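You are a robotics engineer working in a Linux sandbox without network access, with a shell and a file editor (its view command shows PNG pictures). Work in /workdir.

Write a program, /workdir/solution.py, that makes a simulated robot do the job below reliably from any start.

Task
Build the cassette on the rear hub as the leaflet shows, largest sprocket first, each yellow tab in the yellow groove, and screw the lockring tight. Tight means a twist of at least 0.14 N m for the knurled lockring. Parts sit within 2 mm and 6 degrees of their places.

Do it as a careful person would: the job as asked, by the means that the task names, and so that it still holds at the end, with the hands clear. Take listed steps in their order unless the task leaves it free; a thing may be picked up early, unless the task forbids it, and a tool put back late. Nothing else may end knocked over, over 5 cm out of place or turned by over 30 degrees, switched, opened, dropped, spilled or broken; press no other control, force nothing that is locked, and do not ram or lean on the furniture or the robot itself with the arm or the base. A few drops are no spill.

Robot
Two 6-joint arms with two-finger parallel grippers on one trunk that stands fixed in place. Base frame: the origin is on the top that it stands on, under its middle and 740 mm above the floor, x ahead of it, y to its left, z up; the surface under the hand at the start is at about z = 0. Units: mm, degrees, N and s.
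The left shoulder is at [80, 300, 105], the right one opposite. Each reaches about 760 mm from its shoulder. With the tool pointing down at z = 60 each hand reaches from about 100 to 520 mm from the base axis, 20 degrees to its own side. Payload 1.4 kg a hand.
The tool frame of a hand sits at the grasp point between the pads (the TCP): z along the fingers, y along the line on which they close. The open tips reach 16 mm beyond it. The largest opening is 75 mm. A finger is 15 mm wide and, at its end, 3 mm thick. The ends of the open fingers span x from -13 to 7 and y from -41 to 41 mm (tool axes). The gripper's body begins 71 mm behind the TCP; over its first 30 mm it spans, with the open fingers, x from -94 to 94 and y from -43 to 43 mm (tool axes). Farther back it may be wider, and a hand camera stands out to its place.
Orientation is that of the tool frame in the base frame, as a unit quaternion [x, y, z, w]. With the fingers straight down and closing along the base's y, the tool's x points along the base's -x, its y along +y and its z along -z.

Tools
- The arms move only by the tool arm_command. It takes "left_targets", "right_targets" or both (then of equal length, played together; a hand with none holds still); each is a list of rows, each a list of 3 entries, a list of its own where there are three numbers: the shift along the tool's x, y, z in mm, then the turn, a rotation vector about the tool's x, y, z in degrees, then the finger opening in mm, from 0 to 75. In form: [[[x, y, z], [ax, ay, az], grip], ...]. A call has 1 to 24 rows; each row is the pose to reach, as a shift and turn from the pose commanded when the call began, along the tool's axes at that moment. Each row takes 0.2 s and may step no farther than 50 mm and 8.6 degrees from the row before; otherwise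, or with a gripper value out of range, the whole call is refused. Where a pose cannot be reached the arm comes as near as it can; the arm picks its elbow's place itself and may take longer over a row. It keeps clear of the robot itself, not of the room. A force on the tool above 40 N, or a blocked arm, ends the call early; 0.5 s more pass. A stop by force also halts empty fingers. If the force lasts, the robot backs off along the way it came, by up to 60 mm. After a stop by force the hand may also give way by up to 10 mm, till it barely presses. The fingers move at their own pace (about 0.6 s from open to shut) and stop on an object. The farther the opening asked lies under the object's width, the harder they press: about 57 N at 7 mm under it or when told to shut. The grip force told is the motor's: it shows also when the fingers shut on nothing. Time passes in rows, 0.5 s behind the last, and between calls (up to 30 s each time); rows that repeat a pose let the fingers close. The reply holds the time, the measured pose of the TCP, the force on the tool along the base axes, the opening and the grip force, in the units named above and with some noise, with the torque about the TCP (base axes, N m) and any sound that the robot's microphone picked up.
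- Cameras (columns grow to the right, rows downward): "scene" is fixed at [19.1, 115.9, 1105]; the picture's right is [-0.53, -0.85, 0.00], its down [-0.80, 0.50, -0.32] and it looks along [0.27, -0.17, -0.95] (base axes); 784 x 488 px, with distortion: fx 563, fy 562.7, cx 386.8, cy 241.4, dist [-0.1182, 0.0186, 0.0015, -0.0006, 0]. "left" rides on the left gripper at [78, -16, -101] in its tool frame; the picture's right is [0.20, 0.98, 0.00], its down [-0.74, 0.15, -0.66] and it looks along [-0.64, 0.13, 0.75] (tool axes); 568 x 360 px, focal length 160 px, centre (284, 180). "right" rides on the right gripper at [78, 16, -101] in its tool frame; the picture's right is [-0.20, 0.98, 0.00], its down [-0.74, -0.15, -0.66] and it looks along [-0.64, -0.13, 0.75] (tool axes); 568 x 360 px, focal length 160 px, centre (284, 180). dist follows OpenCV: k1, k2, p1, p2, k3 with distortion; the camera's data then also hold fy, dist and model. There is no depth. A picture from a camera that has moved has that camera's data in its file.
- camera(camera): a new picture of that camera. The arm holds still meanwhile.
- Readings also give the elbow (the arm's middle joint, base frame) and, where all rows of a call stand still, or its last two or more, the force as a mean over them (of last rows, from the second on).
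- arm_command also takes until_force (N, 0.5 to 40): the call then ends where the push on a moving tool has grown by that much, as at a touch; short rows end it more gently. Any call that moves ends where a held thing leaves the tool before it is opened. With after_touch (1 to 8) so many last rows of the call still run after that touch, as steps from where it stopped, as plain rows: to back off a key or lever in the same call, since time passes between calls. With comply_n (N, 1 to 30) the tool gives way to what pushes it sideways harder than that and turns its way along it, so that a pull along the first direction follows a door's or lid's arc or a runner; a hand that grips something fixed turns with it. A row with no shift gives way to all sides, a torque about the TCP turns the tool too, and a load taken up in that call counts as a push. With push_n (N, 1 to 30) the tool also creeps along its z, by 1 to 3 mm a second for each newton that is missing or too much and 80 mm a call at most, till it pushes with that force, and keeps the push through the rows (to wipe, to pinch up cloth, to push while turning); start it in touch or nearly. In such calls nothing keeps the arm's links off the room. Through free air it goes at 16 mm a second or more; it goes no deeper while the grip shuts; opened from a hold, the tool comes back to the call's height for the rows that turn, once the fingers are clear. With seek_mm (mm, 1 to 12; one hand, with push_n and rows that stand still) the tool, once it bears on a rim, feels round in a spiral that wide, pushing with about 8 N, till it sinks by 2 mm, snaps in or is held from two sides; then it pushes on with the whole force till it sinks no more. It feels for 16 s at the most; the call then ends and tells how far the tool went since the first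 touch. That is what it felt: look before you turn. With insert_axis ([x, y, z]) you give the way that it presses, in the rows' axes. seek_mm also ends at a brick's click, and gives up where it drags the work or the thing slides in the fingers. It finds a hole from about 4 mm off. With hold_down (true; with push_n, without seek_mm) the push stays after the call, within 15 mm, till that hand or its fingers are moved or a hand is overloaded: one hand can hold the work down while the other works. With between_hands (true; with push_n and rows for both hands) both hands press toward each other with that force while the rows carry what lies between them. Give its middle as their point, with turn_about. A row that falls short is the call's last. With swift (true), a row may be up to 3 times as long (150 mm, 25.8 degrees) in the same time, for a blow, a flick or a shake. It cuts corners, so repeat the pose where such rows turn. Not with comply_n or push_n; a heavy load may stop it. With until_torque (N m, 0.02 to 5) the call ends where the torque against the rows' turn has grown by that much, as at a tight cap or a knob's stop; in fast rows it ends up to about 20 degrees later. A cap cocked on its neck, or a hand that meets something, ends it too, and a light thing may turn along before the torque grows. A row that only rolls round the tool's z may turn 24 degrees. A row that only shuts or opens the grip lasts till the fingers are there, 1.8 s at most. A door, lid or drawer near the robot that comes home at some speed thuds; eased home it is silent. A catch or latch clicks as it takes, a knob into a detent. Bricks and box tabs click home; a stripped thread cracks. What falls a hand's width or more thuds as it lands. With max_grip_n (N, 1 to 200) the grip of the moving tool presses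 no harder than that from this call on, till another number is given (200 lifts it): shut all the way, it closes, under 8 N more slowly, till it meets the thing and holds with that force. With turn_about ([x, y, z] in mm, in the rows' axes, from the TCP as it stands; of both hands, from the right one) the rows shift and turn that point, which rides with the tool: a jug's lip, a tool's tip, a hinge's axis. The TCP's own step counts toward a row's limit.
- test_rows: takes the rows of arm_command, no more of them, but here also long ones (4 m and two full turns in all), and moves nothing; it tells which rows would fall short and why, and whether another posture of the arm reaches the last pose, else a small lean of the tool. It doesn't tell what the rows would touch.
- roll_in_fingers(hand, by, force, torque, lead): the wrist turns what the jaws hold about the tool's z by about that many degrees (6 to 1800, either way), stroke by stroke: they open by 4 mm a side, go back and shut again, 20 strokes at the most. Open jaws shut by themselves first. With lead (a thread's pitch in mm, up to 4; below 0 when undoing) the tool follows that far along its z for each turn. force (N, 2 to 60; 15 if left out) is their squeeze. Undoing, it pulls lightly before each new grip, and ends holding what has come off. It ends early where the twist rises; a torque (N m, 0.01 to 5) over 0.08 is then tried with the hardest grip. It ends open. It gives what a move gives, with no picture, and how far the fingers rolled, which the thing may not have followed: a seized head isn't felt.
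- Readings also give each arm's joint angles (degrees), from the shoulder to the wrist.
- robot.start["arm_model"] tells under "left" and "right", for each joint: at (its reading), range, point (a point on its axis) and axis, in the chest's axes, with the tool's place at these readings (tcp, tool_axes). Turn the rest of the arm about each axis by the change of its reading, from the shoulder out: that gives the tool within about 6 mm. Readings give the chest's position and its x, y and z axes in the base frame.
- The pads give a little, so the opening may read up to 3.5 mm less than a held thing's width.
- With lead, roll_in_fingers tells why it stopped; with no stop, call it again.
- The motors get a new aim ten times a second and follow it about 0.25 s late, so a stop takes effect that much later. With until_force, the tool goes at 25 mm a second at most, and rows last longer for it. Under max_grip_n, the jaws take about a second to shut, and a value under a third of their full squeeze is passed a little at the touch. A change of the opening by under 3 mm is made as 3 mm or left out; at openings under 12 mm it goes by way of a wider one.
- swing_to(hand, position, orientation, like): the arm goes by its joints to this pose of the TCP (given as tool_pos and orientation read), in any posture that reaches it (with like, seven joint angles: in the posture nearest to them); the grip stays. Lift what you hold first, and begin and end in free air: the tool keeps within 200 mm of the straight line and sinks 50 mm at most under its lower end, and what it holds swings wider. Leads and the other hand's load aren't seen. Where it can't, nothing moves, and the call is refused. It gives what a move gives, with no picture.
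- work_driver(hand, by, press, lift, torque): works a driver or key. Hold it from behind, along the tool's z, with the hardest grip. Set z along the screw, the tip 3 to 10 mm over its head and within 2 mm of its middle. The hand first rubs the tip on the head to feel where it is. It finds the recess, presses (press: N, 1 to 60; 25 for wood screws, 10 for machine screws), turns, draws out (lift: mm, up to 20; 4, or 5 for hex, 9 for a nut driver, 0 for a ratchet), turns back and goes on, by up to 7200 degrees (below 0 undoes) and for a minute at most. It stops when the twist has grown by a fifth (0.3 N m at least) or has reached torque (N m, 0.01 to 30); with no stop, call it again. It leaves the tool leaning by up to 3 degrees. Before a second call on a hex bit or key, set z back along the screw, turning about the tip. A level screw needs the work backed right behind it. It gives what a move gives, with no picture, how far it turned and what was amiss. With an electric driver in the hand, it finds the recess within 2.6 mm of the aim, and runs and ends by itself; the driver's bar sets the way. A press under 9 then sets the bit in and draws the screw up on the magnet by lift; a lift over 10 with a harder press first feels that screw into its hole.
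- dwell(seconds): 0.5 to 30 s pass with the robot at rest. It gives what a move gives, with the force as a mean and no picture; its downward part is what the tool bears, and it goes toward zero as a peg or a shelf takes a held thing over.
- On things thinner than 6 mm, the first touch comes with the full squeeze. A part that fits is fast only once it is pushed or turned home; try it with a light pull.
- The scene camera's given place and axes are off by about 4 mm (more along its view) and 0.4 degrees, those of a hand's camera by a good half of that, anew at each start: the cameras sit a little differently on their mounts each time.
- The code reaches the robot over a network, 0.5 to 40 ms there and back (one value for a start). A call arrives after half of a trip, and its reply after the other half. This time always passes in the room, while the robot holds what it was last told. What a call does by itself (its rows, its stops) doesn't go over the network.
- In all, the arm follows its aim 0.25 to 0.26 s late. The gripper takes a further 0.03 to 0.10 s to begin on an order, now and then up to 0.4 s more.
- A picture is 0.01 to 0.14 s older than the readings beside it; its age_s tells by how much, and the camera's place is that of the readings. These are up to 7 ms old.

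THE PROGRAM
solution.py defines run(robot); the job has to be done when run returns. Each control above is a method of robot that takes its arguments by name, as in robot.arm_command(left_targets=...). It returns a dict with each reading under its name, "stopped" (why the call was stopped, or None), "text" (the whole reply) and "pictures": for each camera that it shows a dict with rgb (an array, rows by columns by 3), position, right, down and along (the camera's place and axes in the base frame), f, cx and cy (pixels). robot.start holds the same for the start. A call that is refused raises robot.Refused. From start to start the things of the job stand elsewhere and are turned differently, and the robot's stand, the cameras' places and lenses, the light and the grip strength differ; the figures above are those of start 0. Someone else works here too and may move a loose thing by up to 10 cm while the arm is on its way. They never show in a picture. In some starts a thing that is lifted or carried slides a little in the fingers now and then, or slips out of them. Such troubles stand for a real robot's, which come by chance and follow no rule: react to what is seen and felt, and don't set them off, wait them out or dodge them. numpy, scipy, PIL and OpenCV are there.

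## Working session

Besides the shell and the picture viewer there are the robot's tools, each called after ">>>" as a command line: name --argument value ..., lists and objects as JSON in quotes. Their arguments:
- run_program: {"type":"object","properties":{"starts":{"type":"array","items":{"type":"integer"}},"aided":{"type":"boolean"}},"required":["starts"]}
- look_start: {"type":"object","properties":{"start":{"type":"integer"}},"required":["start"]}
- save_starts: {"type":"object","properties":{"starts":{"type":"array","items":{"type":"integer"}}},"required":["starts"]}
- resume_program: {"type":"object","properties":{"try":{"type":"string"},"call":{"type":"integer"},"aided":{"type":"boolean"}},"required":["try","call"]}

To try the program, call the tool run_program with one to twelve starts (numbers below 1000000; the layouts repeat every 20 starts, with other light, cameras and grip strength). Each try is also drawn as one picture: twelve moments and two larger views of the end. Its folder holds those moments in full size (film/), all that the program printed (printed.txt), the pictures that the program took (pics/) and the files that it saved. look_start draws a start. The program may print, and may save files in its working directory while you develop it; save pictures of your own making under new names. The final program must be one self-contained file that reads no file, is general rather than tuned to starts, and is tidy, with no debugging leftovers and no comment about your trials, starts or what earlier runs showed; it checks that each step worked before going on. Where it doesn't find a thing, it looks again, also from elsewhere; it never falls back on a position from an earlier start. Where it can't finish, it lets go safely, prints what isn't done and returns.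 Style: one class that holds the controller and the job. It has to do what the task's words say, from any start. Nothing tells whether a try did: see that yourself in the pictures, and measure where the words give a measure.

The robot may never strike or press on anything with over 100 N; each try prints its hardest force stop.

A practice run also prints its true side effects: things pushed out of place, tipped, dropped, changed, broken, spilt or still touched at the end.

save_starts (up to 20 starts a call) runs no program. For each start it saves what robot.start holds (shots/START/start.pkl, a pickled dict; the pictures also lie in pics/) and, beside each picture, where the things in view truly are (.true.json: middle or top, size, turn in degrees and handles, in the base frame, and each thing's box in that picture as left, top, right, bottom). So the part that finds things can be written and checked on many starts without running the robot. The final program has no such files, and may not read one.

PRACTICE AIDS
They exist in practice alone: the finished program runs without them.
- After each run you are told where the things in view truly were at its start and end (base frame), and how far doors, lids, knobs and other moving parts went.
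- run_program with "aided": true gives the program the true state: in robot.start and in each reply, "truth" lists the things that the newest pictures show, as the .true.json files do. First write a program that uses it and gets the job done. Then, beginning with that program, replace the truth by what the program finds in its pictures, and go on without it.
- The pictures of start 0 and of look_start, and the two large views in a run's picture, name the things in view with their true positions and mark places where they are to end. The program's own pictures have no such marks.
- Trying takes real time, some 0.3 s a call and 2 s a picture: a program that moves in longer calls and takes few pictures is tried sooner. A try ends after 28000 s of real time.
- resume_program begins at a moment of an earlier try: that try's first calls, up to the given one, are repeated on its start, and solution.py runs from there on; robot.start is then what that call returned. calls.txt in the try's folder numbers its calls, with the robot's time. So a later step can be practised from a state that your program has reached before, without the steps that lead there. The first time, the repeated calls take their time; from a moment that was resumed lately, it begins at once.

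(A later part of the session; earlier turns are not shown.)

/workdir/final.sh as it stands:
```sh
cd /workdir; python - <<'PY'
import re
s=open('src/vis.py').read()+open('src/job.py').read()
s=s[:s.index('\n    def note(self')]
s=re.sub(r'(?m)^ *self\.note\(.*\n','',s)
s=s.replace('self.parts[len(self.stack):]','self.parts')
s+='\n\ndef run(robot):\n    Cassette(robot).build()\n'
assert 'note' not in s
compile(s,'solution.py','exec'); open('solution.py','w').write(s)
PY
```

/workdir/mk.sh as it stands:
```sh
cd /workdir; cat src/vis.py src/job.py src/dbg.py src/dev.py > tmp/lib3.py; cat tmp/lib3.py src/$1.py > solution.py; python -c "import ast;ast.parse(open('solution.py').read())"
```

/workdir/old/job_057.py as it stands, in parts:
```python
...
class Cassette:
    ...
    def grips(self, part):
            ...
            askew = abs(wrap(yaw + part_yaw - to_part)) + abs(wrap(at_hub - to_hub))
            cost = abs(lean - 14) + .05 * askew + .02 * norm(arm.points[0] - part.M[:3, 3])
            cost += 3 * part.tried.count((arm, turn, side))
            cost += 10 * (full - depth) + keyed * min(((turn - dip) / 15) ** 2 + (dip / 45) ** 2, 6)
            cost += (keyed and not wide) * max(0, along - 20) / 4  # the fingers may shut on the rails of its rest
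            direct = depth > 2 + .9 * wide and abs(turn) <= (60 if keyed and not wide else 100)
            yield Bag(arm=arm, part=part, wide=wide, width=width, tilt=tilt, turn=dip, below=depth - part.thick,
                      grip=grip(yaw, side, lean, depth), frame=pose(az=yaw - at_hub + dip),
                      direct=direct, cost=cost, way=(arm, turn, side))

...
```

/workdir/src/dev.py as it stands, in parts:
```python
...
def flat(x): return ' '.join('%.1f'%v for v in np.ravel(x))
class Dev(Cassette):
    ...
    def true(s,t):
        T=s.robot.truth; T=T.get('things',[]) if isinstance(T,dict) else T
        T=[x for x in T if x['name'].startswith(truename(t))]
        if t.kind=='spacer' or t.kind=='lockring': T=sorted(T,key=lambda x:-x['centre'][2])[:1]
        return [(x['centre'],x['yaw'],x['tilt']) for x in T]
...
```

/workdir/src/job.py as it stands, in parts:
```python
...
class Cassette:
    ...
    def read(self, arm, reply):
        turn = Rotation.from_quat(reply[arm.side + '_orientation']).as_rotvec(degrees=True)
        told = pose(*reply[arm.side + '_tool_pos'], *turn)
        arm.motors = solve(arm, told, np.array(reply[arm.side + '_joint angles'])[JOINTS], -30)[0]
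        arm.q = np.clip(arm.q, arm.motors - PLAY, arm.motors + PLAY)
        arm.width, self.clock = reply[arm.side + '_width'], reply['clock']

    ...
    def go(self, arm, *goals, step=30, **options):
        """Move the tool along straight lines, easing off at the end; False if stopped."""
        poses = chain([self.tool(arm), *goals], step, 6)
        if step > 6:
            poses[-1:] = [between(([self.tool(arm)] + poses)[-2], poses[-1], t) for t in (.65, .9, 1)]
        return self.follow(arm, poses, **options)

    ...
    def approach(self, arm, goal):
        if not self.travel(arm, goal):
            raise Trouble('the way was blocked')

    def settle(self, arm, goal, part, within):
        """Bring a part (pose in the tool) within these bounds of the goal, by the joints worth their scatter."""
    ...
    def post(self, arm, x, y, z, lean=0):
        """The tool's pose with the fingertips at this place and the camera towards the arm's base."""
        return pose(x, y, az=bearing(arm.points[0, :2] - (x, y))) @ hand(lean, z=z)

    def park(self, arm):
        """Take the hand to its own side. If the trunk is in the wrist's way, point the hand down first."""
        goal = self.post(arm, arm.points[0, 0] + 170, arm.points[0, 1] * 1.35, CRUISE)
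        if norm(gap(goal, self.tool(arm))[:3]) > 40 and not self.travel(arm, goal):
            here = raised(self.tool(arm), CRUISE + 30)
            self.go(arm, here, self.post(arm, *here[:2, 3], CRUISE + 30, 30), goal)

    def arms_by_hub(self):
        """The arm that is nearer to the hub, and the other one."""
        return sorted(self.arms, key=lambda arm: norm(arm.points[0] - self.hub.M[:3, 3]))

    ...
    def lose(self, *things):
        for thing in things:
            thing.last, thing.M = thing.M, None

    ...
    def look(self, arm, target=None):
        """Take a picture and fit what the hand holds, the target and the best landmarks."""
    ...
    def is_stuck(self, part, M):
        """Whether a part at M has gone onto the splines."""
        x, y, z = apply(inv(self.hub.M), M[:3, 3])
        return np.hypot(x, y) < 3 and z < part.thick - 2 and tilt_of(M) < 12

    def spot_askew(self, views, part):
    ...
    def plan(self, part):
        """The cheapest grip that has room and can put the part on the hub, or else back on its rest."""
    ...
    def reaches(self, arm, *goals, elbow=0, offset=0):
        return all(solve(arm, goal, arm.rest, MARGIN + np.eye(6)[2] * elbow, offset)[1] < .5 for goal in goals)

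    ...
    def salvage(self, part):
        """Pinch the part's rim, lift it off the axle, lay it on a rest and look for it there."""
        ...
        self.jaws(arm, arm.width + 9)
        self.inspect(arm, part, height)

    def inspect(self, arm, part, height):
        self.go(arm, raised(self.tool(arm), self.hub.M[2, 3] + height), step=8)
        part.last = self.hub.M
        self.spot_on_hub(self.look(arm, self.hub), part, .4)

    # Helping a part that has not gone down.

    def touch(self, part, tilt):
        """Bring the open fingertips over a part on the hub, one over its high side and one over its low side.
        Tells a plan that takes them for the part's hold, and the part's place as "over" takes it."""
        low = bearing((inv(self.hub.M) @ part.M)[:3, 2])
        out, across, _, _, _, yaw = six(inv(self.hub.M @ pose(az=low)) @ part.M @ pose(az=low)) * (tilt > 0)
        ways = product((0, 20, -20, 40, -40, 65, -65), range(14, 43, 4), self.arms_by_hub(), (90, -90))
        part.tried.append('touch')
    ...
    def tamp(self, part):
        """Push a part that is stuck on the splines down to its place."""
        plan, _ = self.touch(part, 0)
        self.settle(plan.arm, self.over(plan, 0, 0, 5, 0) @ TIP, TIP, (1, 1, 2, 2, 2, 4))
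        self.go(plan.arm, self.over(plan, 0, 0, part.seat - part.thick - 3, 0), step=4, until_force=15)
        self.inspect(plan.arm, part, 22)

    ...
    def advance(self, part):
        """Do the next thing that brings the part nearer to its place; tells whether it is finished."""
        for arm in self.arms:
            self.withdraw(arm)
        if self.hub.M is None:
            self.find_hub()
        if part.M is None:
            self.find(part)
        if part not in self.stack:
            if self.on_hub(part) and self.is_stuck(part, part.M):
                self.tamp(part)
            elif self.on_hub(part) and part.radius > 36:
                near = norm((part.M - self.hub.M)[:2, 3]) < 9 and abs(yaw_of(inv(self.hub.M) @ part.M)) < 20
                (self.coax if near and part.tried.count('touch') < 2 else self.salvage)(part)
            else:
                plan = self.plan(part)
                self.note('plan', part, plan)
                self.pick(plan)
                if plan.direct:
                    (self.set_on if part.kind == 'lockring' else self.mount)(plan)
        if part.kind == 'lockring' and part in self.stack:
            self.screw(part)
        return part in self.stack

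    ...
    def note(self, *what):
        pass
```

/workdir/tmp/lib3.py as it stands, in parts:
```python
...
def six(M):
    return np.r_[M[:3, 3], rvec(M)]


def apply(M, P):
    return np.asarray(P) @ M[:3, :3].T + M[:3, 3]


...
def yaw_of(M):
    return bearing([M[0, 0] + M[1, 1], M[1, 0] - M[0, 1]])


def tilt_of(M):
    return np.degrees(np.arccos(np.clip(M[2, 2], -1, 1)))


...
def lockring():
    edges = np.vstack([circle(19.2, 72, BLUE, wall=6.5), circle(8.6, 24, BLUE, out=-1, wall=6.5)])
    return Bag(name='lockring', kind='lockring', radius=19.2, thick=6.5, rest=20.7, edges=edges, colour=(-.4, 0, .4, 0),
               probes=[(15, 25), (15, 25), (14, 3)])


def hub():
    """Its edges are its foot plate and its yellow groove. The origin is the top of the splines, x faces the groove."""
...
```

```bash
cd /workdir; grep -n "def tamp" -A32 old/job_057.py; grep -n "def advance" -A26 old/job_057.py; grep -n "def press" -A12 old/job_057.py; grep -n "def release" -A12 old/job_057.py; cat src/y16.py; cat src/y2.py; ls runs | tail -30
```

```text
876:    def tamp(self, part):
877-        """Push a part that is stuck on the splines down to its place with both fingertips."""
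878-        arm, idle = self.arms_by_hub()
879-
880-        def goal(z, lean):
881-            return self.post(arm, *self.hub.M[:3, 3] + [0, 0, z], lean)
882-
883-        lean = next((lean for lean in range(14, 40, 2) if self.reaches(arm, goal(15, lean))), 40)
884-        self.lose(part)
885-        self.park(idle)
886-        arm.grip = 38
887-        self.approach(arm, goal(15, lean))
888-        self.look(arm, self.hub)
889-        self.settle(arm, goal(5, lean), np.eye(4), (1, 1, 2, 2, 2, 4))
890-        self.go(arm, goal(part.seat - 3, lean), step=4, until_force=15)
891-        self.go(arm, goal(22, lean), step=8)
892-        self.spot_on_hub(self.look(arm, self.hub), part, .4)
893-
894-    # Screwing the lockring.
895-
896-    def set_on(self, plan):
897-        """Set the lockring flat on its thread."""
898-        arm = plan.arm
899-        self.bring(plan)
900-        self.look(arm, self.hub)
901-        self.settle(arm, self.top(plan) @ pose(z=12), self.underside(plan), (.5, .5, 2, 1, 1, 5))
902-        self.press(plan, np.linspace((0, 0, 11, 0, 0, 0, 0), (0, 0, 7, 0, 0, 0, 1), 5))
903-        self.release(arm, 0)
904-
905-    def stroke(self, arm, ring):
906-        """The tool's poses, from the lockring's top, along the widest clockwise stroke that the arm can make."""
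907-        middle, heights = bearing(apply(inv(self.hub.M), arm.points[0])), (ring.seat, THREAD_END)
908-        for swing, lean in product((42, 36, 30, 24, 18), range(14, 37, 2)):
960:    def advance(self, part):
961-        """Do the next thing that brings the part nearer to its place; tells whether it is finished."""
962-        for arm in self.arms:
963-            self.withdraw(arm)
964-        if self.hub.M is None:
965-            self.find_hub()
966-        if part.M is None:
967-            self.find(part)
968-        if part not in self.stack:
969-            if self.on_hub(part) and self.is_stuck(part, part.M):
970-                self.tamp(part)
971-            elif self.on_hub(part) and part.radius > 36:
972-                self.salvage(part)
973-            else:
974-                plan = self.plan(part)
975-                self.note('plan', part, plan)
976-                self.pick(plan)
977-                if plan.direct:
978-                    (self.set_on if part.kind == 'lockring' else self.mount)(plan)
979-        if part.kind == 'lockring' and part in self.stack:
980-            self.screw(part)
981-        return part in self.stack
982-
983-    def stand_back(self, arm):
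984-        self.withdraw(arm)
985-        self.park(arm)
986-        return True
769:    def press(self, plan, keys):
770-        """Lead the held part through these keys. Each holds a place as "over" takes it, and then the forces with
771-        which the part bears inwards and down."""
772-        arm, q, path = plan.arm, plan.arm.q, []
773-        for *place, inwards, down in keys:
774-            q = solve(arm, self.over(plan, *place), q, offset=arm.offset)[0]
775-            lever = np.degrees(forward(arm, q + arm.offset, self.underside(plan))[1][:3]) / 1000
776-            path.append(q - self.top(plan)[:3, :3] @ [inwards, 0, down] @ lever / STIFFNESS)
777-        self.play(arm, path, free=False)
778-
779-    def land(self, plan, out, across):
780-        """Lower the tipped part here by the shoulder alone, till the low side of its bore is beside the splines."""
781-        arm, low = plan.arm, plan.tilt / 8 * plan.wide
868:    def release(self, arm, height):
869-        """Let the held part go on the hub, and see where it has got to."""
870-        part = arm.held
871-        self.jaws(arm, arm.width + 9)
872-        self.go(arm, raised(self.tool(arm), self.hub.M[2, 3] + height), step=8)
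873-        part.last = self.hub.M
874-        self.spot_on_hub(self.look(arm, self.hub), part, .4)
875-
876-    def tamp(self, part):
877-        """Push a part that is stuck on the splines down to its place with both fingertips."""
878-        arm, idle = self.arms_by_hub()
879-
880-        def goal(z, lean):
import os
CAP_CALLS=130
def run(robot):
    k=int(os.getcwd().split('start')[-1]); n={218:10,212:8}[k]
    with logged():
        now=robot.dwell(seconds=.5); R=Counted(robot); R.start=pickle.load(open('/workdir/shots/%d/start.pkl'%k,'rb'))
        T=json.load(open('/workdir/shots/%d/pics/000_scene.true.json'%k))['things']
        c=Dev(R); print([(x['name'],x['centre'],x['yaw'],x['tilt']) for x in robot.start.get('truth',{}).get('things',[]) if x['centre'][2]>135] if isinstance(robot.start.get('truth'),dict) else robot.start.keys())
        for a in c.arms: c.read(a,now); a.aim=a.motors; a.astray=True; a.grip=min(75,a.width)
        z=SHOULDER
        for p in c.parts:
            if p.kind=='sprocket':
                t=next(x for x in T if x['name'].startswith(truename(p))); p.home=pose(t['centre'][0]-3,t['centre'][1]-3,p.rest,az=t['yaw']-90)
        for p in c.parts[:n]: z+=p.thick; p.seat=z; c.stack.append(p)
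        t=T[0]['centre']; c.hub.last=pose(t[0]-75,t[1]-315,140.8,az=180)
        try:
            c.find_hub(); p=c.parts[n]; p.last=c.hub.M; print('ok' if c.install(p) else 'FAILED')
        finally: c.dump()
def run(robot):
    with logged():
        c=Dev(Counted(robot))
        try: c.build()
        finally: c.dump()
056_start125
056_start126
056_start129
056_start131
056_start133
056_start137
056_start138
057_start208
057_start209
057_start210
057_start211
057_start212
057_start213
057_start214
057_start215
057_start216
057_start217
057_start218
057_start219
059_start0
059_start1
059_start13
059_start18
059_start2
059_start4
059_start5
059_start8
060_start218
061_start218
062_start218
```

```bash
cd /workdir; cat src/dev.py src/dbg.py; for k in 208 209 210 211 212 213 214 215 216 217 218 219; do echo "== $k"; grep -v "in its place" runs/057_start$k/printed.txt | head -20; tail -1 runs/057_start$k/calls.txt; done
```

```text
CAP_CALLS=1400
class Counted:
    def __init__(s,r,n=0): s.r=r; s.n=n; s.start=r.start; s.Refused=r.Refused; s.last=r.start; s.truth={}; s.calls=[]
    def __getattr__(s,k):
        f=getattr(s.r,k)
        def g(**kw):
            s.n+=1
            if s.n>CAP_CALLS: raise RuntimeError('too many calls')
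            r=f(**kw)
            if k not in('camera','test_rows'):
                s.last=r
                if 'out of reach' in r['text']: print('  SHORT',s.n,[l for l in r['text'].split('\n') if 'out of reach' in l][0][50:200])
                if r['stopped']: print(' STOP',s.n,r['stopped'].split('): ')[-1][:34],end=';')
            t=r.get('truth')
            if t: s.truth=t
            return r
        return g
def flat(x): return ' '.join('%.1f'%v for v in np.ravel(x))
class Dev(Cassette):
    verbose=0; mute=('start','down','test')
    def __init__(s,robot):
        s.log=[]; s.moves=[]; s.fits=[]; super().__init__(robot)
    def true(s,t):
        T=s.robot.truth; T=T.get('things',[]) if isinstance(T,dict) else T
        T=[x for x in T if x['name'].startswith(truename(t))]
        if t.kind=='spacer' or t.kind=='lockring': T=sorted(T,key=lambda x:-x['centre'][2])[:1]
        return [(x['centre'],x['yaw'],x['tilt']) for x in T]
    def command(s,arm,aims,**o):
        q=arm.motors; r=super().command(arm,aims,**o); s.moves.append((s.robot.n,arm.side,q,np.array(aims),arm.motors,arm.width,s.robot.last[arm.side+'_ft_force'],np.array(s.robot.last[arm.side+'_wrist_torque']))); return r
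    def note(s,what,a,*m):
        n=s.robot.n
        if what=='picture':
            s.fits=[]; v=m[0]
            s.log.append(dict(n=n,tag='',side=a.side,rgb=v.image.astype(np.uint8),free=v.free>.5,pose0=v.pose,q=a.q,motors=a.motors,offset0=a.offset,mount=a.mount,width=a.width,truth=s.robot.truth,fits=s.fits))
        elif what=='looked':
            s.log[-1].update(pose=m[0].pose,offset=a.offset,held=a.held and a.held.name,hold=a.held and a.hold,things=[(t.name,t.M) for t in s.things],stack=[(t.name,t.seat) for t in s.stack],doubt=np.sqrt(np.diag(s.doubt)))
            if s.verbose: print('  look',n,len(s.log)-1,a.side[0],flat(gap(m[0].pose,s.log[-1]['pose0'])),'|',*['%s %.2f/%.0f'%(k[:3],f['score'],f['surprise']) for k,f in s.fits])
        elif what=='fit': s.fits.append((a.name,{k:v for k,v in vars(m[0]).items()}))
        elif what=='held':
            s.fits.append(('held',vars(m[0]))); s.fits.append(('slid',vars(m[1])))
        elif what=='candidate':
            if s.verbose>1 and m[1].score>.45: print('   cand',a.name[:3],flat(m[0][:2,3]),'%.2f %.2f'%(m[1].score,m[2]))
        elif what=='plan':
            p=m[0]; print('#%d'%n,a.name[:2],'%s%d,%d'%(p.arm.side[0],round(180-tilt_of(p.grip)),p.way[1])+' rescue'*(not p.direct),end=';'); s.save('%d'%n)
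        elif what=='salvage':
            p=m[0]; print('#%d'%n,a.name[:2],'salvage',p.arm.side[0],'slope',p.slope,'home',flat(p.home[:2,3]),'take',flat((a.M@p.grip)[:3,2]),'true',s.near(a),end=';'); s.save('%d'%n)
        elif what=='tamp':
            p=m[0]; print('#%d'%n,a.name[:2],'tamp',p.arm.side[0],'lean%.0f'%(180-tilt_of(p.arm.hold)),'low%.0f'%p.turn,'yaw%.0f'%wrap(bearing(inv(p.arm.hold)[:3,1])-p.turn,180),'hangs',m[1],flat(six(inv(s.hub.M)@a.last)),s.true(a),end=';')
        elif what=='askew':
            print(' askew %.2f'%m[0],flat(six(inv(s.hub.M)@m[1])),'t%.0f'%tilt_of(m[1]),'hub',flat(s.hub.M[:3,3]),s.true(a),end=';')
        elif what=='gripped':
            p=m[0]; s.log[-1]['tag']='grip '+a.name[:3]; print(' g %.1f p%.1f'%(p.arm.width-p.width,m[1]),end=';')
        elif what=='released':
            s.log[-1]['tag']='rel '+a.name[:3]; t=s.true(a); want=140.8+a.seat-(a.thick/2 if a.kind!='lockring' else 5.85)
            print(' bare'*m[1]+' rel',len(s.log)-1,'%.2f %.1f'%(m[0].score,m[0].step[2]),'' if t and abs(t[0][0][2]-want)<1.2 else 'TRUE %s want %.1f'%(t,want))
        elif what=='spotted':
            if a.last is not None: print(' spotted',len(s.log)-1,flat(a.M[:3,3]-a.M[:3,2]*a.thick/2),'y%.0f t%.0f'%(yaw_of(a.M)+90,tilt_of(a.M)),s.near(a),end=';')
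        elif what=='stroke':
            if m[1] or s.verbose: print(' stroke',m[0],'z%.1f'%a.seat,'T%.2f'%m[1],s.true(a)[:1] if m[1]>.2 or s.verbose else '',end=';')
        elif what in s.mute: pass
        else: print(' '+what,*[flat(x) if isinstance(x,np.ndarray) else '%.2f'%x if isinstance(x,float) else x for x in (a,*m)],end=';')
    def near(s,t):
        T=s.robot.truth; T=T.get('things',[]) if isinstance(T,dict) else T
        T=sorted([x for x in T if x['name'].startswith(truename(t))],key=lambda x:norm(np.array(x['centre'])-t.M[:3,3]))[:1]
        return [(flat(x['centre']),x['yaw'],x['tilt']) for x in T]
    def check(s,a):
        t=s.true(a)
        if t and abs(t[0][0][2]-(140.8+a.seat-a.thick/2))>1.6: raise Trouble('not seated')
    def dump(s):
        for e in s.log:
            if e['rgb'].ndim==3: e['rgb']=cv2.imencode('.png',e['rgb'])[1]; e['free']=np.packbits(e['free'])
        pickle.dump(dict(log=s.log,moves=s.moves,arms=[{k:v for k,v in vars(a).items() if k!='held'} for a in s.arms]),open('log.pkl','wb'))
    def save(s,tag):
        d={k:x for k,x in vars(s).items() if k not in('robot','log','moves','fits')}
        class P(pickle.Pickler):
            def persistent_id(_,o):
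                if isinstance(o,Bag):
                    if id(o) not in ids: ids[id(o)]=len(bags); bags.append(o)
                    return ids[id(o)]
        ids={};bags=[]
        with open('ck_%s.pkl'%tag,'wb') as f:
            P(f).dump((d,s.robot.n)); k=0
            while k<len(bags): P(f).dump(vars(bags[k])); k+=1
def resume(robot,run,tag,start='*'):
    bags={}
    class U(pickle.Unpickler):
        def persistent_load(_,k): return bags.setdefault(k,Bag())
    with open(glob.glob('/workdir/runs/%03d_start%s/ck_%s.pkl'%(run,start,tag))[0],'rb') as f:
        d,n=U(f).load(); k=0
        while k<len(bags): vars(bags[k]).update(U(f).load()); k+=1
    c=Dev.__new__(Dev); vars(c).update(d); [vars(a).setdefault('astray',False) for a in c.arms]; c.robot=Counted(robot,n); c.log=[]; c.moves=[]; c.fits=[]; return c
def loadlog(run,start='*'):
    D=pickle.load(open(glob.glob('/workdir/runs/%03d_start%s/log.pkl'%(run,start))[0],'rb'))
    for e in D['log']: e['rgb']=cv2.imdecode(e['rgb'],1); e['free']=np.unpackbits(e['free']).reshape(360,568)
    return D
import contextlib, sys, traceback
@contextlib.contextmanager
def logged():
    out=sys.stdout; f=sys.stdout=open('log.txt','w',buffering=1)
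    try: yield
    except Trouble as e: print('TROUBLE',e)
    except Exception: traceback.print_exc(file=f)
    finally:
        sys.stdout=out; f.close(); print(open('log.txt').read()[-120:])
import pickle, json, glob, time
np.set_printoptions(suppress=True,linewidth=200,precision=2)
def draw(v,M,mod,sc=4,pad=40,gamma=1,im=None):
    im=cv2.resize((255*(v.image/255)**gamma).astype(np.uint8),None,fx=sc,fy=sc,interpolation=cv2.INTER_CUBIC)
    u0=outline(v,M,mod)[1]; fr=sample(v.free,u0[None])[0]>.99; uv=(u0+.5)*sc-.5
    for u,f in zip(uv.clip(-9999,9999),fr): cv2.circle(im,tuple(int(round(k)) for k in u),1,(255,0,255) if f else (0,120,255),-1)
    a=np.maximum(uv.min(0).astype(int)-pad,0); b=np.maximum(uv.max(0).astype(int)+pad,a+10)
    return im[a[1]:b[1],a[0]:b[0]]
def mont(ims,cols,out='tmp/a.png'):
    H=max(i.shape[0] for i in ims);W=max(i.shape[1] for i in ims)
    ims=[cv2.copyMakeBorder(i,0,H-i.shape[0],0,W-i.shape[1],0) for i in ims]
    while len(ims)%cols: ims.append(ims[0]*0)
    cv2.imwrite(out,np.vstack([np.hstack(ims[i:i+cols]) for i in range(0,len(ims),cols)])[:,:,::-1])
def picfile(p):
    d=json.load(open(p[:-4]+'.json')); d['rgb']=cv2.imread(p)[:,:,::-1].copy(); return d
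NAME={28:'twenty eight',26:'twenty six',24:'twenty four',22:'twenty two',20:'twenty tooth',18:'eighteen',16:'sixteen',14:'fourteen',12:'twelve'}
def truename(t): return NAME[int(t.name[:2])] if t.kind=='sprocket' else dict(spacer='cassette spacer',lockring='knurled',hub='rear hub')[t.kind]
def logview(e):
    im=sharpened(e['rgb'].astype(np.float32))
    return Bag(image=im,log=np.log(cv2.GaussianBlur(im,(0,0),.6)+12),free=e['free'].astype(np.float32),f=159.7,c=np.array([283.5,179.5]),pose=e['pose'])
def model(n): return sprocket(int(n[:2]),4.3 if n[:2]=='12' else 1.8) if n[0].isdigit() else spacer() if n=='spacer' else lockring() if n=='lockring' else hub()
== 208
625 s: trouble with the 22-tooth sprocket: it did not go onto the splines.
1110 s: trouble with the 18-tooth sprocket: it did not go onto the splines.
1216 s: trouble with the 18-tooth sprocket: it did not go onto the splines.
1318 s: trouble with the 18-tooth sprocket: it did not go onto the splines.
The cassette is built and the lockring is tight.
1433 2034.8 s arm_command
== 209
The cassette is built and the lockring is tight.
855 1218.4 s arm_command
== 210
193 s: trouble with the 28-tooth sprocket: it did not go onto the splines.
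The cassette is built and the lockring is tight.
945 1330.8 s arm_command
== 211
The cassette is built and the lockring is tight.
840 1218.5 s arm_command
== 212
173 s: trouble with the 28-tooth sprocket: it did not go onto the splines.
386 s: trouble with the 26-tooth sprocket: it has slid in the fingers.
866 s: trouble with the 20-tooth sprocket: the way was blocked.
896 s: trouble with the 20-tooth sprocket: it slipped out of the fingers.
911 s: trouble with the 20-tooth sprocket: it was not where it had been seen.
934 s: trouble with the 20-tooth sprocket: the way was blocked.
The cassette is built and the lockring is tight.
1210 1706.4 s arm_command
== 213
614 s: trouble with the 18-tooth sprocket: it slipped out of the fingers.
773 s: trouble with the 18-tooth sprocket: it did not go onto the splines.
926 s: trouble with the 16-tooth sprocket: it was not where it had been seen.
955 s: trouble with the 16-tooth sprocket: it was not where it had been seen.
991 s: trouble with the 16-tooth sprocket: it slipped out of the fingers.
1818 s: trouble with the lockring: it did not get tight.
2154 s: trouble with the lockring: it did not get tight.
2479 s: trouble with the lockring: it did not get tight.
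Not done: the lockring and all that comes after it. The lockring is not tight.
1844 2485.9 s arm_command
== 214
The cassette is built and the lockring is tight.
831 1179.7 s arm_command
== 215
The cassette is built and the lockring is tight.
841 1157.9 s arm_command
== 216
The cassette is built and the lockring is tight.
803 1137.1 s arm_command
== 217
601 s: trouble with the 18-tooth sprocket: it slipped out of the fingers.
793 s: trouble with the 16-tooth sprocket: it did not go onto the splines.
890 s: trouble with the 14-tooth sprocket: it was not where it had been seen.
The cassette is built and the lockring is tight.
1019 1483.7 s arm_command
== 218
806 s: trouble with the 18-tooth sprocket: it was not where it had been seen.
952 s: trouble with the 18-tooth sprocket: it was not found.
1056 s: trouble with the 18-tooth sprocket: it was not where it had been seen.
1208 s: trouble with the 18-tooth sprocket: it was not found.
1351 s: trouble with the 18-tooth sprocket: it was not found.
1500 s: trouble with the 18-tooth sprocket: it was not found.
Not done: the 18-tooth sprocket and all that comes after it. The lockring is not tight.
865 1503.7 s arm_command
== 219
443 s: trouble with the 20-tooth sprocket: the grip was not good.
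The cassette is built and the lockring is tight.
825 1156.4 s arm_command
```

```bash
cd /workdir; cp src/job.py old/job_062.py; diff old/job_057.py src/job.py | grep -n "^[<>]" | grep -n -i "press\|load\|1\.7\|keys\|landed" | head -60
```

```text
17:28:>                       direct=direct, cost=cost, way=(arm, turn, side), load=1.7)
48:80:<         """Lead the held part through these keys. Each holds a place as "over" takes it, and then the forces with
50:83:>         """Lead the held part through these keys. Each holds a place as "over" takes it, the force with which the
51:84:>         part bears inwards, and the share of the plan's load with which it bears down."""
53:88:>             path.append(q - self.top(plan)[:3, :3] @ [inwards, 0, down * plan.load] @ lever / STIFFNESS)
54:90:<         self.press(plan, [(1.5 * k, across * side, .85 * z, tilt, yaw, 3, 1.7) for across, yaw in sweep])
55:92:>         self.press(plan, [(1.5 * k, across * side, .85 * z, tilt, yaw, 3, 1) for across, yaw in sweep])
56:94:<         self.press(plan, [(k, across * side, .6 * z, tilt, yaw, 3, 1.7) for across, yaw in sweep])
57:96:>         self.press(plan, [(k, across * side, .6 * z, tilt, yaw, 3, 1) for across, yaw in sweep])
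58:98:<         self.press(plan, np.linspace((k, 0, k, tilt, 0, 2.5, 1.7), (0, 0, z, end, 0, 2.5, 1.7), 6))
59:100:>         self.press(plan, np.linspace((k, 0, k, tilt, 0, 2.5, 1), (0, 0, z, end, 0, 2.5, 1), 6))
60:102:<             self.press(plan, [(0, 0, z + abs(r) / 4, end, 0, r, 2.5, 1.7) for r in rolls])
61:104:>             self.press(plan, [(0, 0, z + abs(r) / 4, end, 0, r, 2.5, 1) for r in rolls])
62:106:<         landed = *self.where(plan)[:2], z, tilt, 0, 0, 1
63:107:<         self.press(plan, np.linspace(landed, (2 * k, across, z, tilt, 0, 3, 1.7), 4))
64:109:>         landed = *self.where(plan)[:2], z, tilt, 0, 0, .6
65:110:>         self.press(plan, np.linspace(landed, (2 * k, across, z, tilt, 0, 3, 1), 4))
66:112:<             keys = np.linspace((k, 0, z, tilt, 0, 2.5, 1.7), (0, 0, -2.5, 0, 0, 1.5, 1.7), 6)
67:113:<             self.press(plan, [*keys, (0, 0, -3.5, 0, 0, 0, 1.7), (0, 0, -4, 0, 0, 0, 1.7)])
68:115:>             keys = np.linspace((k, 0, z, tilt, 0, 2.5, 1), (0, 0, -2.5, 0, 0, 1.5, 1), 6)
69:116:>             self.press(plan, [*keys, (0, 0, -3.5, 0, 0, 0, 1), (0, 0, -4, 0, 0, 0, 1)])
93:147:>                        frame=pose(az=low), load=4)
120:176:>         """Press a wide part that hangs on top of the splines against them, draw it to their middle and mesh it."""
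122:178:>         keys = (out, across, 12, 14, yaw, 0, 0), (out, across, 0, 14, yaw, 0, 1), (1.5, 2, 0, 14, 0, 3, 1)
123:179:>         self.press(plan, np.linspace(*keys[:2], 6))
125:181:>         self.press(plan, np.linspace(*keys[1:], 5))
128:184:>         self.press(plan, np.linspace((0, 0, z, tilt, 0, 2.5, 1), (0, 0, -3, 0, 0, 0, .5), 5))
131:188:<         self.press(plan, np.linspace((0, 0, 11, 0, 0, 0, 0), (0, 0, 7, 0, 0, 0, 1), 5))
132:190:>         self.press(plan, np.linspace((0, 0, 11, 0, 0, 0, 0), (0, 0, 7, 0, 0, 0, .6), 5))
```

```bash
cd /workdir; python - <<'PY'
s=open('src/job.py').read()
def rep(a,b,n=1):
    global s
    assert s.count(a)==n,(a,s.count(a)); s=s.replace(a,b)
rep(", way=(arm, turn, side), load=1.7)",", way=(arm, turn, side))")
rep('''Each holds a place as "over" takes it, the force with which the
        part bears inwards, and the share of the plan's load with which it bears down."""''','''Each holds a place as "over" takes it, and then the forces with
        which the part bears inwards and down."""''')
rep("down * plan.load]","down]")
rep("tilt, yaw, 3, 1) for","tilt, yaw, 3, 1.7) for",2)
rep("(k, 0, k, tilt, 0, 2.5, 1), (0, 0, z, end, 0, 2.5, 1), 6)","(k, 0, k, tilt, 0, 2.5, 1.7), (0, 0, z, end, 0, 2.5, 1.7), 6)")
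rep("end, 0, r, 2.5, 1) for","end, 0, r, 2.5, 1.7) for")
rep("z, tilt, 0, 0, .6\n","z, tilt, 0, 0, 1\n")
rep("(2 * k, across, z, tilt, 0, 3, 1), 4)","(2 * k, across, z, tilt, 0, 3, 1.7), 4)")
rep("(k, 0, z, tilt, 0, 2.5, 1), (0, 0, -2.5, 0, 0, 1.5, 1), 6)","(k, 0, z, tilt, 0, 2.5, 1.7), (0, 0, -2.5, 0, 0, 1.5, 1.7), 6)")
rep("(0, 0, -3.5, 0, 0, 0, 1), (0, 0, -4, 0, 0, 0, 1)]","(0, 0, -3.5, 0, 0, 0, 1.7), (0, 0, -4, 0, 0, 0, 1.7)]")
rep("(0, 0, 7, 0, 0, 0, .6), 5)","(0, 0, 7, 0, 0, 0, 1), 5)")
a=s.index("    # Helping a part that has not gone down."); b=s.index("    # Screwing the lockring.")
s=s[:a]+'''    def tamp(self, part):
        """Push a part that is stuck on the splines down to its place with both fingertips."""
        arm, idle = self.arms_by_hub()

        def goal(z, lean):
            return self.post(arm, *self.hub.M[:3, 3] + [0, 0, z], lean)

        lean = next((lean for lean in range(14, 40, 2) if self.reaches(arm, goal(15, lean))), 40)
        self.note('tamp', part, arm)
        part.tried.append('tamp')
        self.lose(part)
        self.park(idle)
        arm.grip = 38
        self.approach(arm, goal(15, lean))
        self.look(arm, self.hub)
        self.settle(arm, goal(5, lean), np.eye(4), (1, 1, 2, 2, 2, 4))
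        self.go(arm, goal(part.seat - 3, lean), step=4, until_force=15)
        self.inspect(arm, part, 22)

'''+s[b:]
rep('''        """Whether a part at M has gone onto the splines."""
        x, y, z = apply(inv(self.hub.M), M[:3, 3])
        return np.hypot(x, y) < 3 and z < part.thick - 2 and tilt_of(M) < 12
''','''        """Whether a part at M has gone onto the splines, so that a push may still send it down."""
        x, y, z = apply(inv(self.hub.M), M[:3, 3])
        return np.hypot(x, y) < 3 and z < part.thick - 2 and tilt_of(M) < 12 and part.tried[-2:] != ['tamp'] * 2
''')
rep('''                near = norm((part.M - self.hub.M)[:2, 3]) < 9 and abs(yaw_of(inv(self.hub.M) @ part.M)) < 20
                (self.coax if near and part.tried.count('touch') < 2 else self.salvage)(part)
''','''                self.salvage(part)
''')
open('src/job.py','w').write(s)
d=open('src/dev.py').read()
a=d.index("        elif what=='tamp':"); b=d.index("        elif what=='askew':")
d=d[:a]+"        elif what=='tamp':\n            print('#%d'%n,a.name[:2],'tamp',m[0].side[0],flat(six(inv(s.hub.M)@a.M)),s.true(a),end=';')\n"+d[b:]
open('src/dev.py','w').write(d)
PY
diff old/job_057.py src/job.py; sh mk.sh y2; timeout 500 python tmp/mock.py | tail -5
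```

```text
209a210,211
>         if norm(gap(goal, self.tool(arm) @ part)[:3]) > 8:
>             self.go(arm, goal @ inv(part), step=5)
236a239
>         """Take the hand to its own side. If the trunk is in the wrist's way, point the hand down first."""
238,239c241,243
<         if norm(gap(goal, self.tool(arm))[:3]) > 40:
<             self.travel(arm, goal)
---
>         if norm(gap(goal, self.tool(arm))[:3]) > 40 and not self.travel(arm, goal):
>             here = raised(self.tool(arm), CRUISE + 30)
>             self.go(arm, here, self.post(arm, *here[:2, 3], CRUISE + 30, 30), goal)
439a444,445
>         if part.kind == 'sprocket':  # grey teeth over grey ones show faintly, but the tab has to show plainly
>             fit.score += .12 if score(view, fit.M[None], part.edges[part.edges[:, 12] == YELLOW[2]])[0] > .95 else -.2
446c452,453
<         off, seen = gap(view.pose @ fit.M, part.M), fit.score > least and not bare
---
>         off, eye = gap(view.pose @ fit.M, part.M), (view.pose - self.hub.M)[:3, 3]
>         seen = fit.score > least and not bare and eye[2] > .35 * norm(eye)
455c462
<         """Whether a part at M has gone onto the splines."""
---
>         """Whether a part at M has gone onto the splines, so that a push may still send it down."""
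457c464
<         return np.hypot(x, y) < 3 and z < part.thick - 2 and tilt_of(M) < 12
---
>         return np.hypot(x, y) < 3 and z < part.thick - 2 and tilt_of(M) < 12 and part.tried[-2:] != ['tamp'] * 2
549c556
<             full = part.thick + (1.3 + lean / 50 if wide else 2.5 if part.thick < 4 else .3 if keyed else -.5)
---
>             full = part.thick + (1.3 + lean / 50 if wide else 2.5 if part.thick < 4 else 1 if keyed else -.5)
651c658
<                 arm.held, arm.hold, arm.held_width = part, hold, arm.width
---
>                 arm.held, arm.hold, arm.taken, arm.held_width = part, hold, hold, arm.width
658a666,669
>     def has_swung(self, arm):
>         """Whether the held part has swung round between the fingers since it was taken."""
>         return tilt_of(inv(arm.taken) @ arm.hold) > 16
> 
660c671
<         """Put the held part back on its rest."""
---
>         """Put the held part back on its rest. One that swings in the fingers is levelled by the rest."""
662c673
<         place = self.resting(arm, part, inv(arm.hold))
---
>         place = self.resting(arm, part, inv(arm.taken))
664c675
<         self.travel(arm, pose(z=30) @ place @ inv(arm.hold))
---
>         self.travel(arm, pose(z=30) @ place @ inv(arm.taken))
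666c677
<         self.go(arm, pose(z=.5) @ place @ inv(arm.hold), step=4)
---
>         self.go(arm, pose(z=.5) @ place @ inv(arm.taken if self.has_swung(arm) else arm.hold), step=4)
734,736c745,748
<         rim, clear = apply(inv(plan.grip), circle(part.radius, 24)[:, :3]), self.hub.M[2, 3] + 25
<         lifted, above = (pose(z=clear - apply(M, rim)[:, 2].min()) @ M for M in (self.tool(arm), plan.put))
<         if self.go(arm, lifted, step=8):
---
>         bulk = np.vstack([apply(inv(plan.grip), circle(part.radius, 24)[:, :3]), BODY])
>         lifted, *way = (pose(z=max(0, self.hub.M[2, 3] + 25 - apply(M, bulk)[:, 2].min())) @ M
>                         for M in [self.tool(arm), *chain([self.tool(arm), plan.put], 100, 30)])
>         if arm.width > .4 and self.go(arm, lifted, step=8) and arm.width > .4:
738c750
<             if self.go(arm, above, pose(z=40) @ plan.put, step=20):
---
>             if self.go(arm, *way, pose(z=40) @ plan.put, step=20):
742c754,755
<         self.jaws(arm, 2 * (2 * part.radius - 12) * np.tan(np.radians(plan.slope)) - 16)
---
>         laid = part.last is plan.home
>         self.jaws(arm, 2 * (2 * part.radius - 12) * np.tan(np.radians(plan.slope)) - 16 if laid else 16)
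747c760
<         self.survey([part], plan.home[:2, 3] + ((-40, 0), (-70, 0)), 80)
---
>         self.survey([part] * laid, plan.home[:2, 3] + ((-40, 0), (-70, 0)), 80)
762a776,777
>         if self.has_swung(plan.arm):
>             raise Trouble('it has swung in the fingers')
871a887,889
>         self.inspect(arm, part, height)
> 
>     def inspect(self, arm, part, height):
883a902,903
>         self.note('tamp', part, arm)
>         part.tried.append('tamp')
891,892c911
<         self.go(arm, goal(22, lean), step=8)
<         self.spot_on_hub(self.look(arm, self.hub), part, .4)
---
>         self.inspect(arm, part, 22)
932c951
<             twist = self.twist(arm) if ring.seat < THREAD_END + (1 if whole else 2) else 0
---
>             twist = self.twist(arm, ring) if ring.seat < THREAD_END + (1 if whole else 2) else 0
937c956
<             self.jaws(arm, 0, 20)
---
>             self.clasp(arm, ring, 20)
945c964,969
<     def twist(self, arm):
---
>     def clasp(self, arm, ring, force):
>         self.jaws(arm, 0, force)
>         if abs(arm.width - 2 * ring.radius + 1) > 4:
>             raise Trouble('the grip was not good')
> 
>     def twist(self, arm, ring):
947c971
<         self.jaws(arm, 0)
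---
>         self.clasp(arm, ring, 200)
655 s: the 12-tooth sprocket is in its place.
#506 lo r14,-10; g -1.0 p-0.4;
 strokes 84 14; stroke 2268 z9.1 T0.61 [];898 s: the lockring is in its place.
The cassette is built and the lockring is tight.
DONE 693
```

```bash
cd /workdir; sh final.sh; awk 'length>120' solution.py | wc -l; wc -l solution.py; python -m pyflakes solution.py 2>&1 | head; cp solution.py old/final_063.py; cp src/job.py old/job_063.py; cp src/vis.py old/vis_063.py; tail -30 solution.py
```

```text
0
1378 solution.py
python3.13: No module named pyflakes
            return step(item)
        except (Trouble, self.robot.Refused, ValueError) as trouble:
            print(f'{self.clock:.0f} s: trouble with the {item.name}: {trouble}.')
            return False

    def install(self, part):
        """Keep on with the part till it is finished, or till there is no more hope; tells which."""
        floor = self.stack[-1].seat if self.stack else SHOULDER
        part.seat = THREAD_START if part.kind == 'lockring' else floor + part.thick
        deadline = self.clock + PATIENCE
        return any(self.clock < deadline and self.attempt(self.advance, part) for _ in range(14))

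    def build(self):
        """Install the parts in their order, taking the spacers from left to right, and take the hands away."""
        for part in self.parts:
            if part.kind == 'spacer':
                spacers = [other for other in self.parts if other.kind == 'spacer' and other not in self.stack]
                part = max(spacers, key=lambda other: -np.inf if other.M is None else other.M[1, 3])
            if not self.install(part):
                print(f'Not done: the {part.name} and all that comes after it. The lockring is not tight.')
                break
            print(f'{self.clock:.0f} s: the {part.name} is in its place.')
        else:
            print('The cassette is built and the lockring is tight.')
        for arm in self.arms:
            any(self.attempt(self.stand_back, arm) for _ in range(3))


def run(robot):
    Cassette(robot).build()
```

>>> run_program --starts '[220,221,222,223,224,225,226,227,232,233,237,238]'

```text
start 220: the program ran to its end; ended at 1217 s after 889 calls; force stops 0; side effects: none; picture: runs/063_start220/film.png
truly, at the start (base frame, mm): twenty eight tooth sprocket middle [425.0, 185.0, 17.0], turned -82.0 degrees; cassette spacer middle [226.0, 94.0, 17.0], turned -90.0 degrees; twenty six tooth sprocket middle [428.0, -448.0, 17.0], turned -104.0 degrees; cassette spacer middle [226.0, 19.0, 17.0], turned -90.0 degrees; twenty four tooth sprocket middle [435.0, 40.0, 17.0], turned -85.0 degrees; cassette spacer middle [226.0, -56.0, 17.0], turned -90.0 degrees; twenty two tooth sprocket middle [438.0, -310.0, 17.0], turned -73.0 degrees; cassette spacer middle [226.0, -131.0, 17.0], turned -90.0 degrees; twenty tooth sprocket middle [285.0, 200.0, 17.0], turned -99.0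 degrees; cassette spacer middle [226.0, -206.0, 17.0], turned -90.0 degrees; eighteen tooth sprocket middle [295.0, -465.0, 17.0], turned -78.0 degrees; cassette spacer middle [226.0, -281.0, 17.0], turned -90.0 degrees; sixteen tooth sprocket middle [310.0, 85.0, 17.0], turned -96.0 degrees; cassette spacer middle [226.0, -356.0, 17.0], turned -90.0 degrees; fourteen tooth sprocket middle [320.0, -358.0, 17.0], turned -106.0 degrees; twelve tooth sprocket middle [320.0, -8.0, 18.0], turned -80.0 degrees
truly, at the end (base frame, mm): twenty eight tooth sprocket middle [351.0, -130.0, 106.0], turned -90.0 degrees; twenty six tooth sprocket middle [351.0, -130.0, 110.0], turned -90.0 degrees; twenty four tooth sprocket middle [351.0, -130.0, 114.0], turned -90.0 degrees; twenty two tooth sprocket middle [351.0, -130.0, 119.0], turned -90.0 degrees; twenty tooth sprocket middle [351.0, -130.0, 123.0], turned -90.0 degrees; cassette spacer middle [351.0, -131.0, 125.0], turned -39.0 degrees; eighteen tooth sprocket middle [351.0, -130.0, 127.0], turned -90.0 degrees; cassette spacer middle [351.0, -131.0, 129.0], turned -29.0 degrees; sixteen tooth sprocket middle [351.0, -130.0, 131.0], turned -90.0 degrees; cassette spacer middle [351.0, -131.0, 133.0], turned -88.0 degrees; fourteen tooth sprocket middle [351.0, -130.0, 135.0], turned -89.0 degrees; twelve tooth sprocket middle [351.0, -130.0, 139.0], turned -89.0 degrees; knurled lockring middle [351.0, -130.0, 144.0], turned 115.0 degrees; rear hub middle [351.0, -130.0, 79.0], turned -90.0 degrees; cassette board middle [350.0, -130.0, 8.0], turned -90.0 degrees; green lead middle [286.0, -760.0, 3.0]
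120 s: the 28-tooth sprocket is in its place.
161 s: the spacer is in its place.
189 s: trouble with the 26-tooth sprocket: it slipped out of the fingers.
274 s: the 26-tooth sprocket is in its place.
308 s: the spacer is in its place.
379 s: the 24-tooth sprocket is in its place.
414 s: the spacer is in its place.
451 s: the 22-tooth sprocket is in its place.
486 s: the spacer is in its place.
558 s: the 20-tooth sprocket is in its place.
593 s: the spacer is in its place.
634 s: the 18-tooth sprocket is in its place.
669 s: the spacer is in its place.
709 s: the 16-tooth sprocket is in its place.
740 s: the spacer is in its place.
781 s: the 14-tooth sprocket is in its place.
819 s: the 12-tooth sprocket is in its place.
1210 s: the lockring is in its place.
The cassette is built and the lockring is tight.

start 221: the program ran to its end; ended at 1180 s after 838 calls; force stops 0; side effects: none; picture: runs/063_start221/film.png
truly, at the start (base frame, mm): twenty eight tooth sprocket middle [425.0, 285.0, 17.0], turned -82.0 degrees; cassette spacer middle [226.0, 194.0, 17.0], turned -90.0 degrees; twenty six tooth sprocket middle [428.0, -348.0, 17.0], turned -104.0 degrees; cassette spacer middle [226.0, 119.0, 17.0], turned -90.0 degrees; twenty four tooth sprocket middle [435.0, 140.0, 17.0], turned -85.0 degrees; cassette spacer middle [226.0, 44.0, 17.0], turned -90.0 degrees; twenty two tooth sprocket middle [438.0, -210.0, 17.0], turned -73.0 degrees; cassette spacer middle [226.0, -31.0, 17.0], turned -90.0 degrees; twenty tooth sprocket middle [285.0, 300.0, 17.0], turned -99.0 degrees; cassette spacer middle [226.0, -106.0, 17.0], turned -90.0 degrees; eighteen tooth sprocket middle [295.0, -365.0, 17.0], turned -78.0 degrees; cassette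 spacer middle [226.0, -181.0, 17.0], turned -90.0 degrees; sixteen tooth sprocket middle [310.0, 185.0, 17.0], turned -96.0 degrees; cassette spacer middle [226.0, -256.0, 17.0], turned -90.0 degrees; fourteen tooth sprocket middle [320.0, -258.0, 17.0], turned -106.0 degrees; twelve tooth sprocket middle [320.0, 92.0, 18.0], turned -80.0 degrees
truly, at the end (base frame, mm): twenty eight tooth sprocket middle [351.0, -30.0, 106.0], turned -90.0 degrees; twenty six tooth sprocket middle [351.0, -30.0, 110.0], turned -90.0 degrees; twenty four tooth sprocket middle [351.0, -30.0, 114.0], turned -90.0 degrees; twenty two tooth sprocket middle [351.0, -30.0, 119.0], turned -90.0 degrees; twenty tooth sprocket middle [351.0, -30.0, 123.0], turned -90.0 degrees; eighteen tooth sprocket middle [351.0, -30.0, 127.0], turned -90.0 degrees; sixteen tooth sprocket middle [351.0, -30.0, 131.0], turned -90.0 degrees; fourteen tooth sprocket middle [351.0, -30.0, 135.0], turned -90.0 degrees; twelve tooth sprocket middle [351.0, -30.0, 139.0], turned -90.0 degrees; knurled lockring middle [351.0, -30.0, 144.0], turned 113.0 degrees; green lead middle [286.0, -660.0, 3.0]; green plug middle [402.0, -630.0, 7.0], turned -90.0 degrees; green plug middle [402.0, -690.0, 7.0], turned -90.0 degrees; rear hub middle [351.0, -30.0, 79.0], turned -90.0 degrees; red lead middle [286.0, -784.0, 3.0]; red plug middle [402.0, -754.0, 7.0], turned -90.0 degrees
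127 s: the 28-tooth sprocket is in its place.
160 s: the spacer is in its place.
203 s: the 26-tooth sprocket is in its place.
242 s: the spacer is in its place.
283 s: the 24-tooth sprocket is in its place.
326 s: the spacer is in its place.
370 s: the 22-tooth sprocket is in its place.
402 s: the spacer is in its place.
464 s: the 20-tooth sprocket is in its place.
504 s: the spacer is in its place.
537 s: the 18-tooth sprocket is in its place.
583 s: the spacer is in its place.
645 s: the 16-tooth sprocket is in its place.
684 s: the spacer is in its place.
719 s: the 14-tooth sprocket is in its place.
765 s: the 12-tooth sprocket is in its place.
1173 s: the lockring is in its place.
The cassette is built and the lockring is tight.

start 222: the program ran to its end; ended at 1208 s after 849 calls; force stops 0; side effects: none; picture: runs/063_start222/film.png
truly, at the start (base frame, mm): twenty eight tooth sprocket middle [425.0, 335.0, 17.0], turned -82.0 degrees; cassette spacer middle [226.0, 244.0, 17.0], turned -90.0 degrees; twenty six tooth sprocket middle [428.0, -298.0, 17.0], turned -104.0 degrees; cassette spacer middle [226.0, 169.0, 17.0], turned -90.0 degrees; twenty four tooth sprocket middle [435.0, 190.0, 17.0], turned -85.0 degrees; cassette spacer middle [226.0, 94.0, 17.0], turned -90.0 degrees; twenty two tooth sprocket middle [438.0, -160.0, 17.0], turned -73.0 degrees; cassette spacer middle [226.0, 19.0, 17.0], turned -90.0 degrees; twenty tooth sprocket middle [285.0, 350.0, 17.0], turned -99.0 degrees; cassette spacer middle [226.0, -56.0, 17.0], turned -90.0 degrees; eighteen tooth sprocket middle [295.0, -315.0, 17.0], turned -78.0 degrees; cassette spacer middle [226.0, -131.0, 17.0], turned -90.0 degrees; sixteen tooth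 sprocket middle [310.0, 235.0, 17.0], turned -96.0 degrees; cassette spacer middle [226.0, -206.0, 17.0], turned -90.0 degrees; fourteen tooth sprocket middle [320.0, -208.0, 17.0], turned -106.0 degrees; twelve tooth sprocket middle [320.0, 142.0, 18.0], turned -80.0 degrees
truly, at the end (base frame, mm): twenty eight tooth sprocket middle [351.0, 19.0, 106.0], turned -90.0 degrees; twenty six tooth sprocket middle [351.0, 20.0, 110.0], turned -90.0 degrees; twenty four tooth sprocket middle [351.0, 19.0, 114.0], turned -90.0 degrees; twenty two tooth sprocket middle [351.0, 19.0, 119.0], turned -90.0 degrees; twenty tooth sprocket middle [351.0, 19.0, 123.0], turned -90.0 degrees; eighteen tooth sprocket middle [351.0, 19.0, 127.0], turned -90.0 degrees; sixteen tooth sprocket middle [351.0, 20.0, 131.0], turned -90.0 degrees; fourteen tooth sprocket middle [351.0, 19.0, 136.0], turned -90.0 degrees; twelve tooth sprocket middle [351.0, 20.0, 139.0], turned -91.0 degrees; knurled lockring middle [351.0, 19.0, 144.0], turned -14.0 degrees; green lead middle [286.0, -610.0, 3.0]; green plug middle [402.0, -580.0, 7.0], turned -90.0 degrees; red lead middle [286.0, -734.0, 3.0]; rear hub middle [351.0, 19.0, 79.0], turned -90.0 degrees; red plug middle [402.0, -764.0, 7.0], turned -90.0 degrees; cassette board middle [350.0, 20.0, 8.0], turned -90.0 degrees
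150 s: the 28-tooth sprocket is in its place.
191 s: the spacer is in its place.
243 s: the 26-tooth sprocket is in its place.
285 s: the spacer is in its place.
323 s: the 24-tooth sprocket is in its place.
352 s: the spacer is in its place.
401 s: the 22-tooth sprocket is in its place.
451 s: the spacer is in its place.
488 s: the 20-tooth sprocket is in its place.
522 s: the spacer is in its place.
570 s: the 18-tooth sprocket is in its place.
604 s: the spacer is in its place.
650 s: the 16-tooth sprocket is in its place.
687 s: the spacer is in its place.
747 s: the 14-tooth sprocket is in its place.
804 s: the 12-tooth sprocket is in its place.
1202 s: the lockring is in its place.
The cassette is built and the lockring is tight.

start 223: the program ran to its end; ended at 1168 s after 838 calls; force stops 0; side effects: none; picture: runs/063_start223/film.png
truly, at the start (base frame, mm): twenty eight tooth sprocket middle [425.0, 185.0, 17.0], turned -82.0 degrees; cassette spacer middle [226.0, 94.0, 17.0], turned -90.0 degrees; twenty six tooth sprocket middle [428.0, -448.0, 17.0], turned -104.0 degrees; cassette spacer middle [226.0, 19.0, 17.0], turned -90.0 degrees; twenty four tooth sprocket middle [435.0, 40.0, 17.0], turned -85.0 degrees; cassette spacer middle [226.0, -56.0, 17.0], turned -90.0 degrees; twenty two tooth sprocket middle [438.0, -310.0, 17.0], turned -73.0 degrees; cassette spacer middle [226.0, -131.0, 17.0], turned -90.0 degrees; twenty tooth sprocket middle [285.0, 200.0, 17.0], turned -99.0 degrees; cassette spacer middle [226.0, -206.0, 17.0], turned -90.0 degrees; eighteen tooth sprocket middle [295.0, -465.0, 17.0], turned -78.0 degrees; cassette spacer middle [226.0, -281.0, 17.0], turned -90.0 degrees; sixteen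 tooth sprocket middle [310.0, 85.0, 17.0], turned -96.0 degrees; cassette spacer middle [226.0, -356.0, 17.0], turned -90.0 degrees; fourteen tooth sprocket middle [320.0, -358.0, 17.0], turned -106.0 degrees; twelve tooth sprocket middle [320.0, -8.0, 18.0], turned -80.0 degrees
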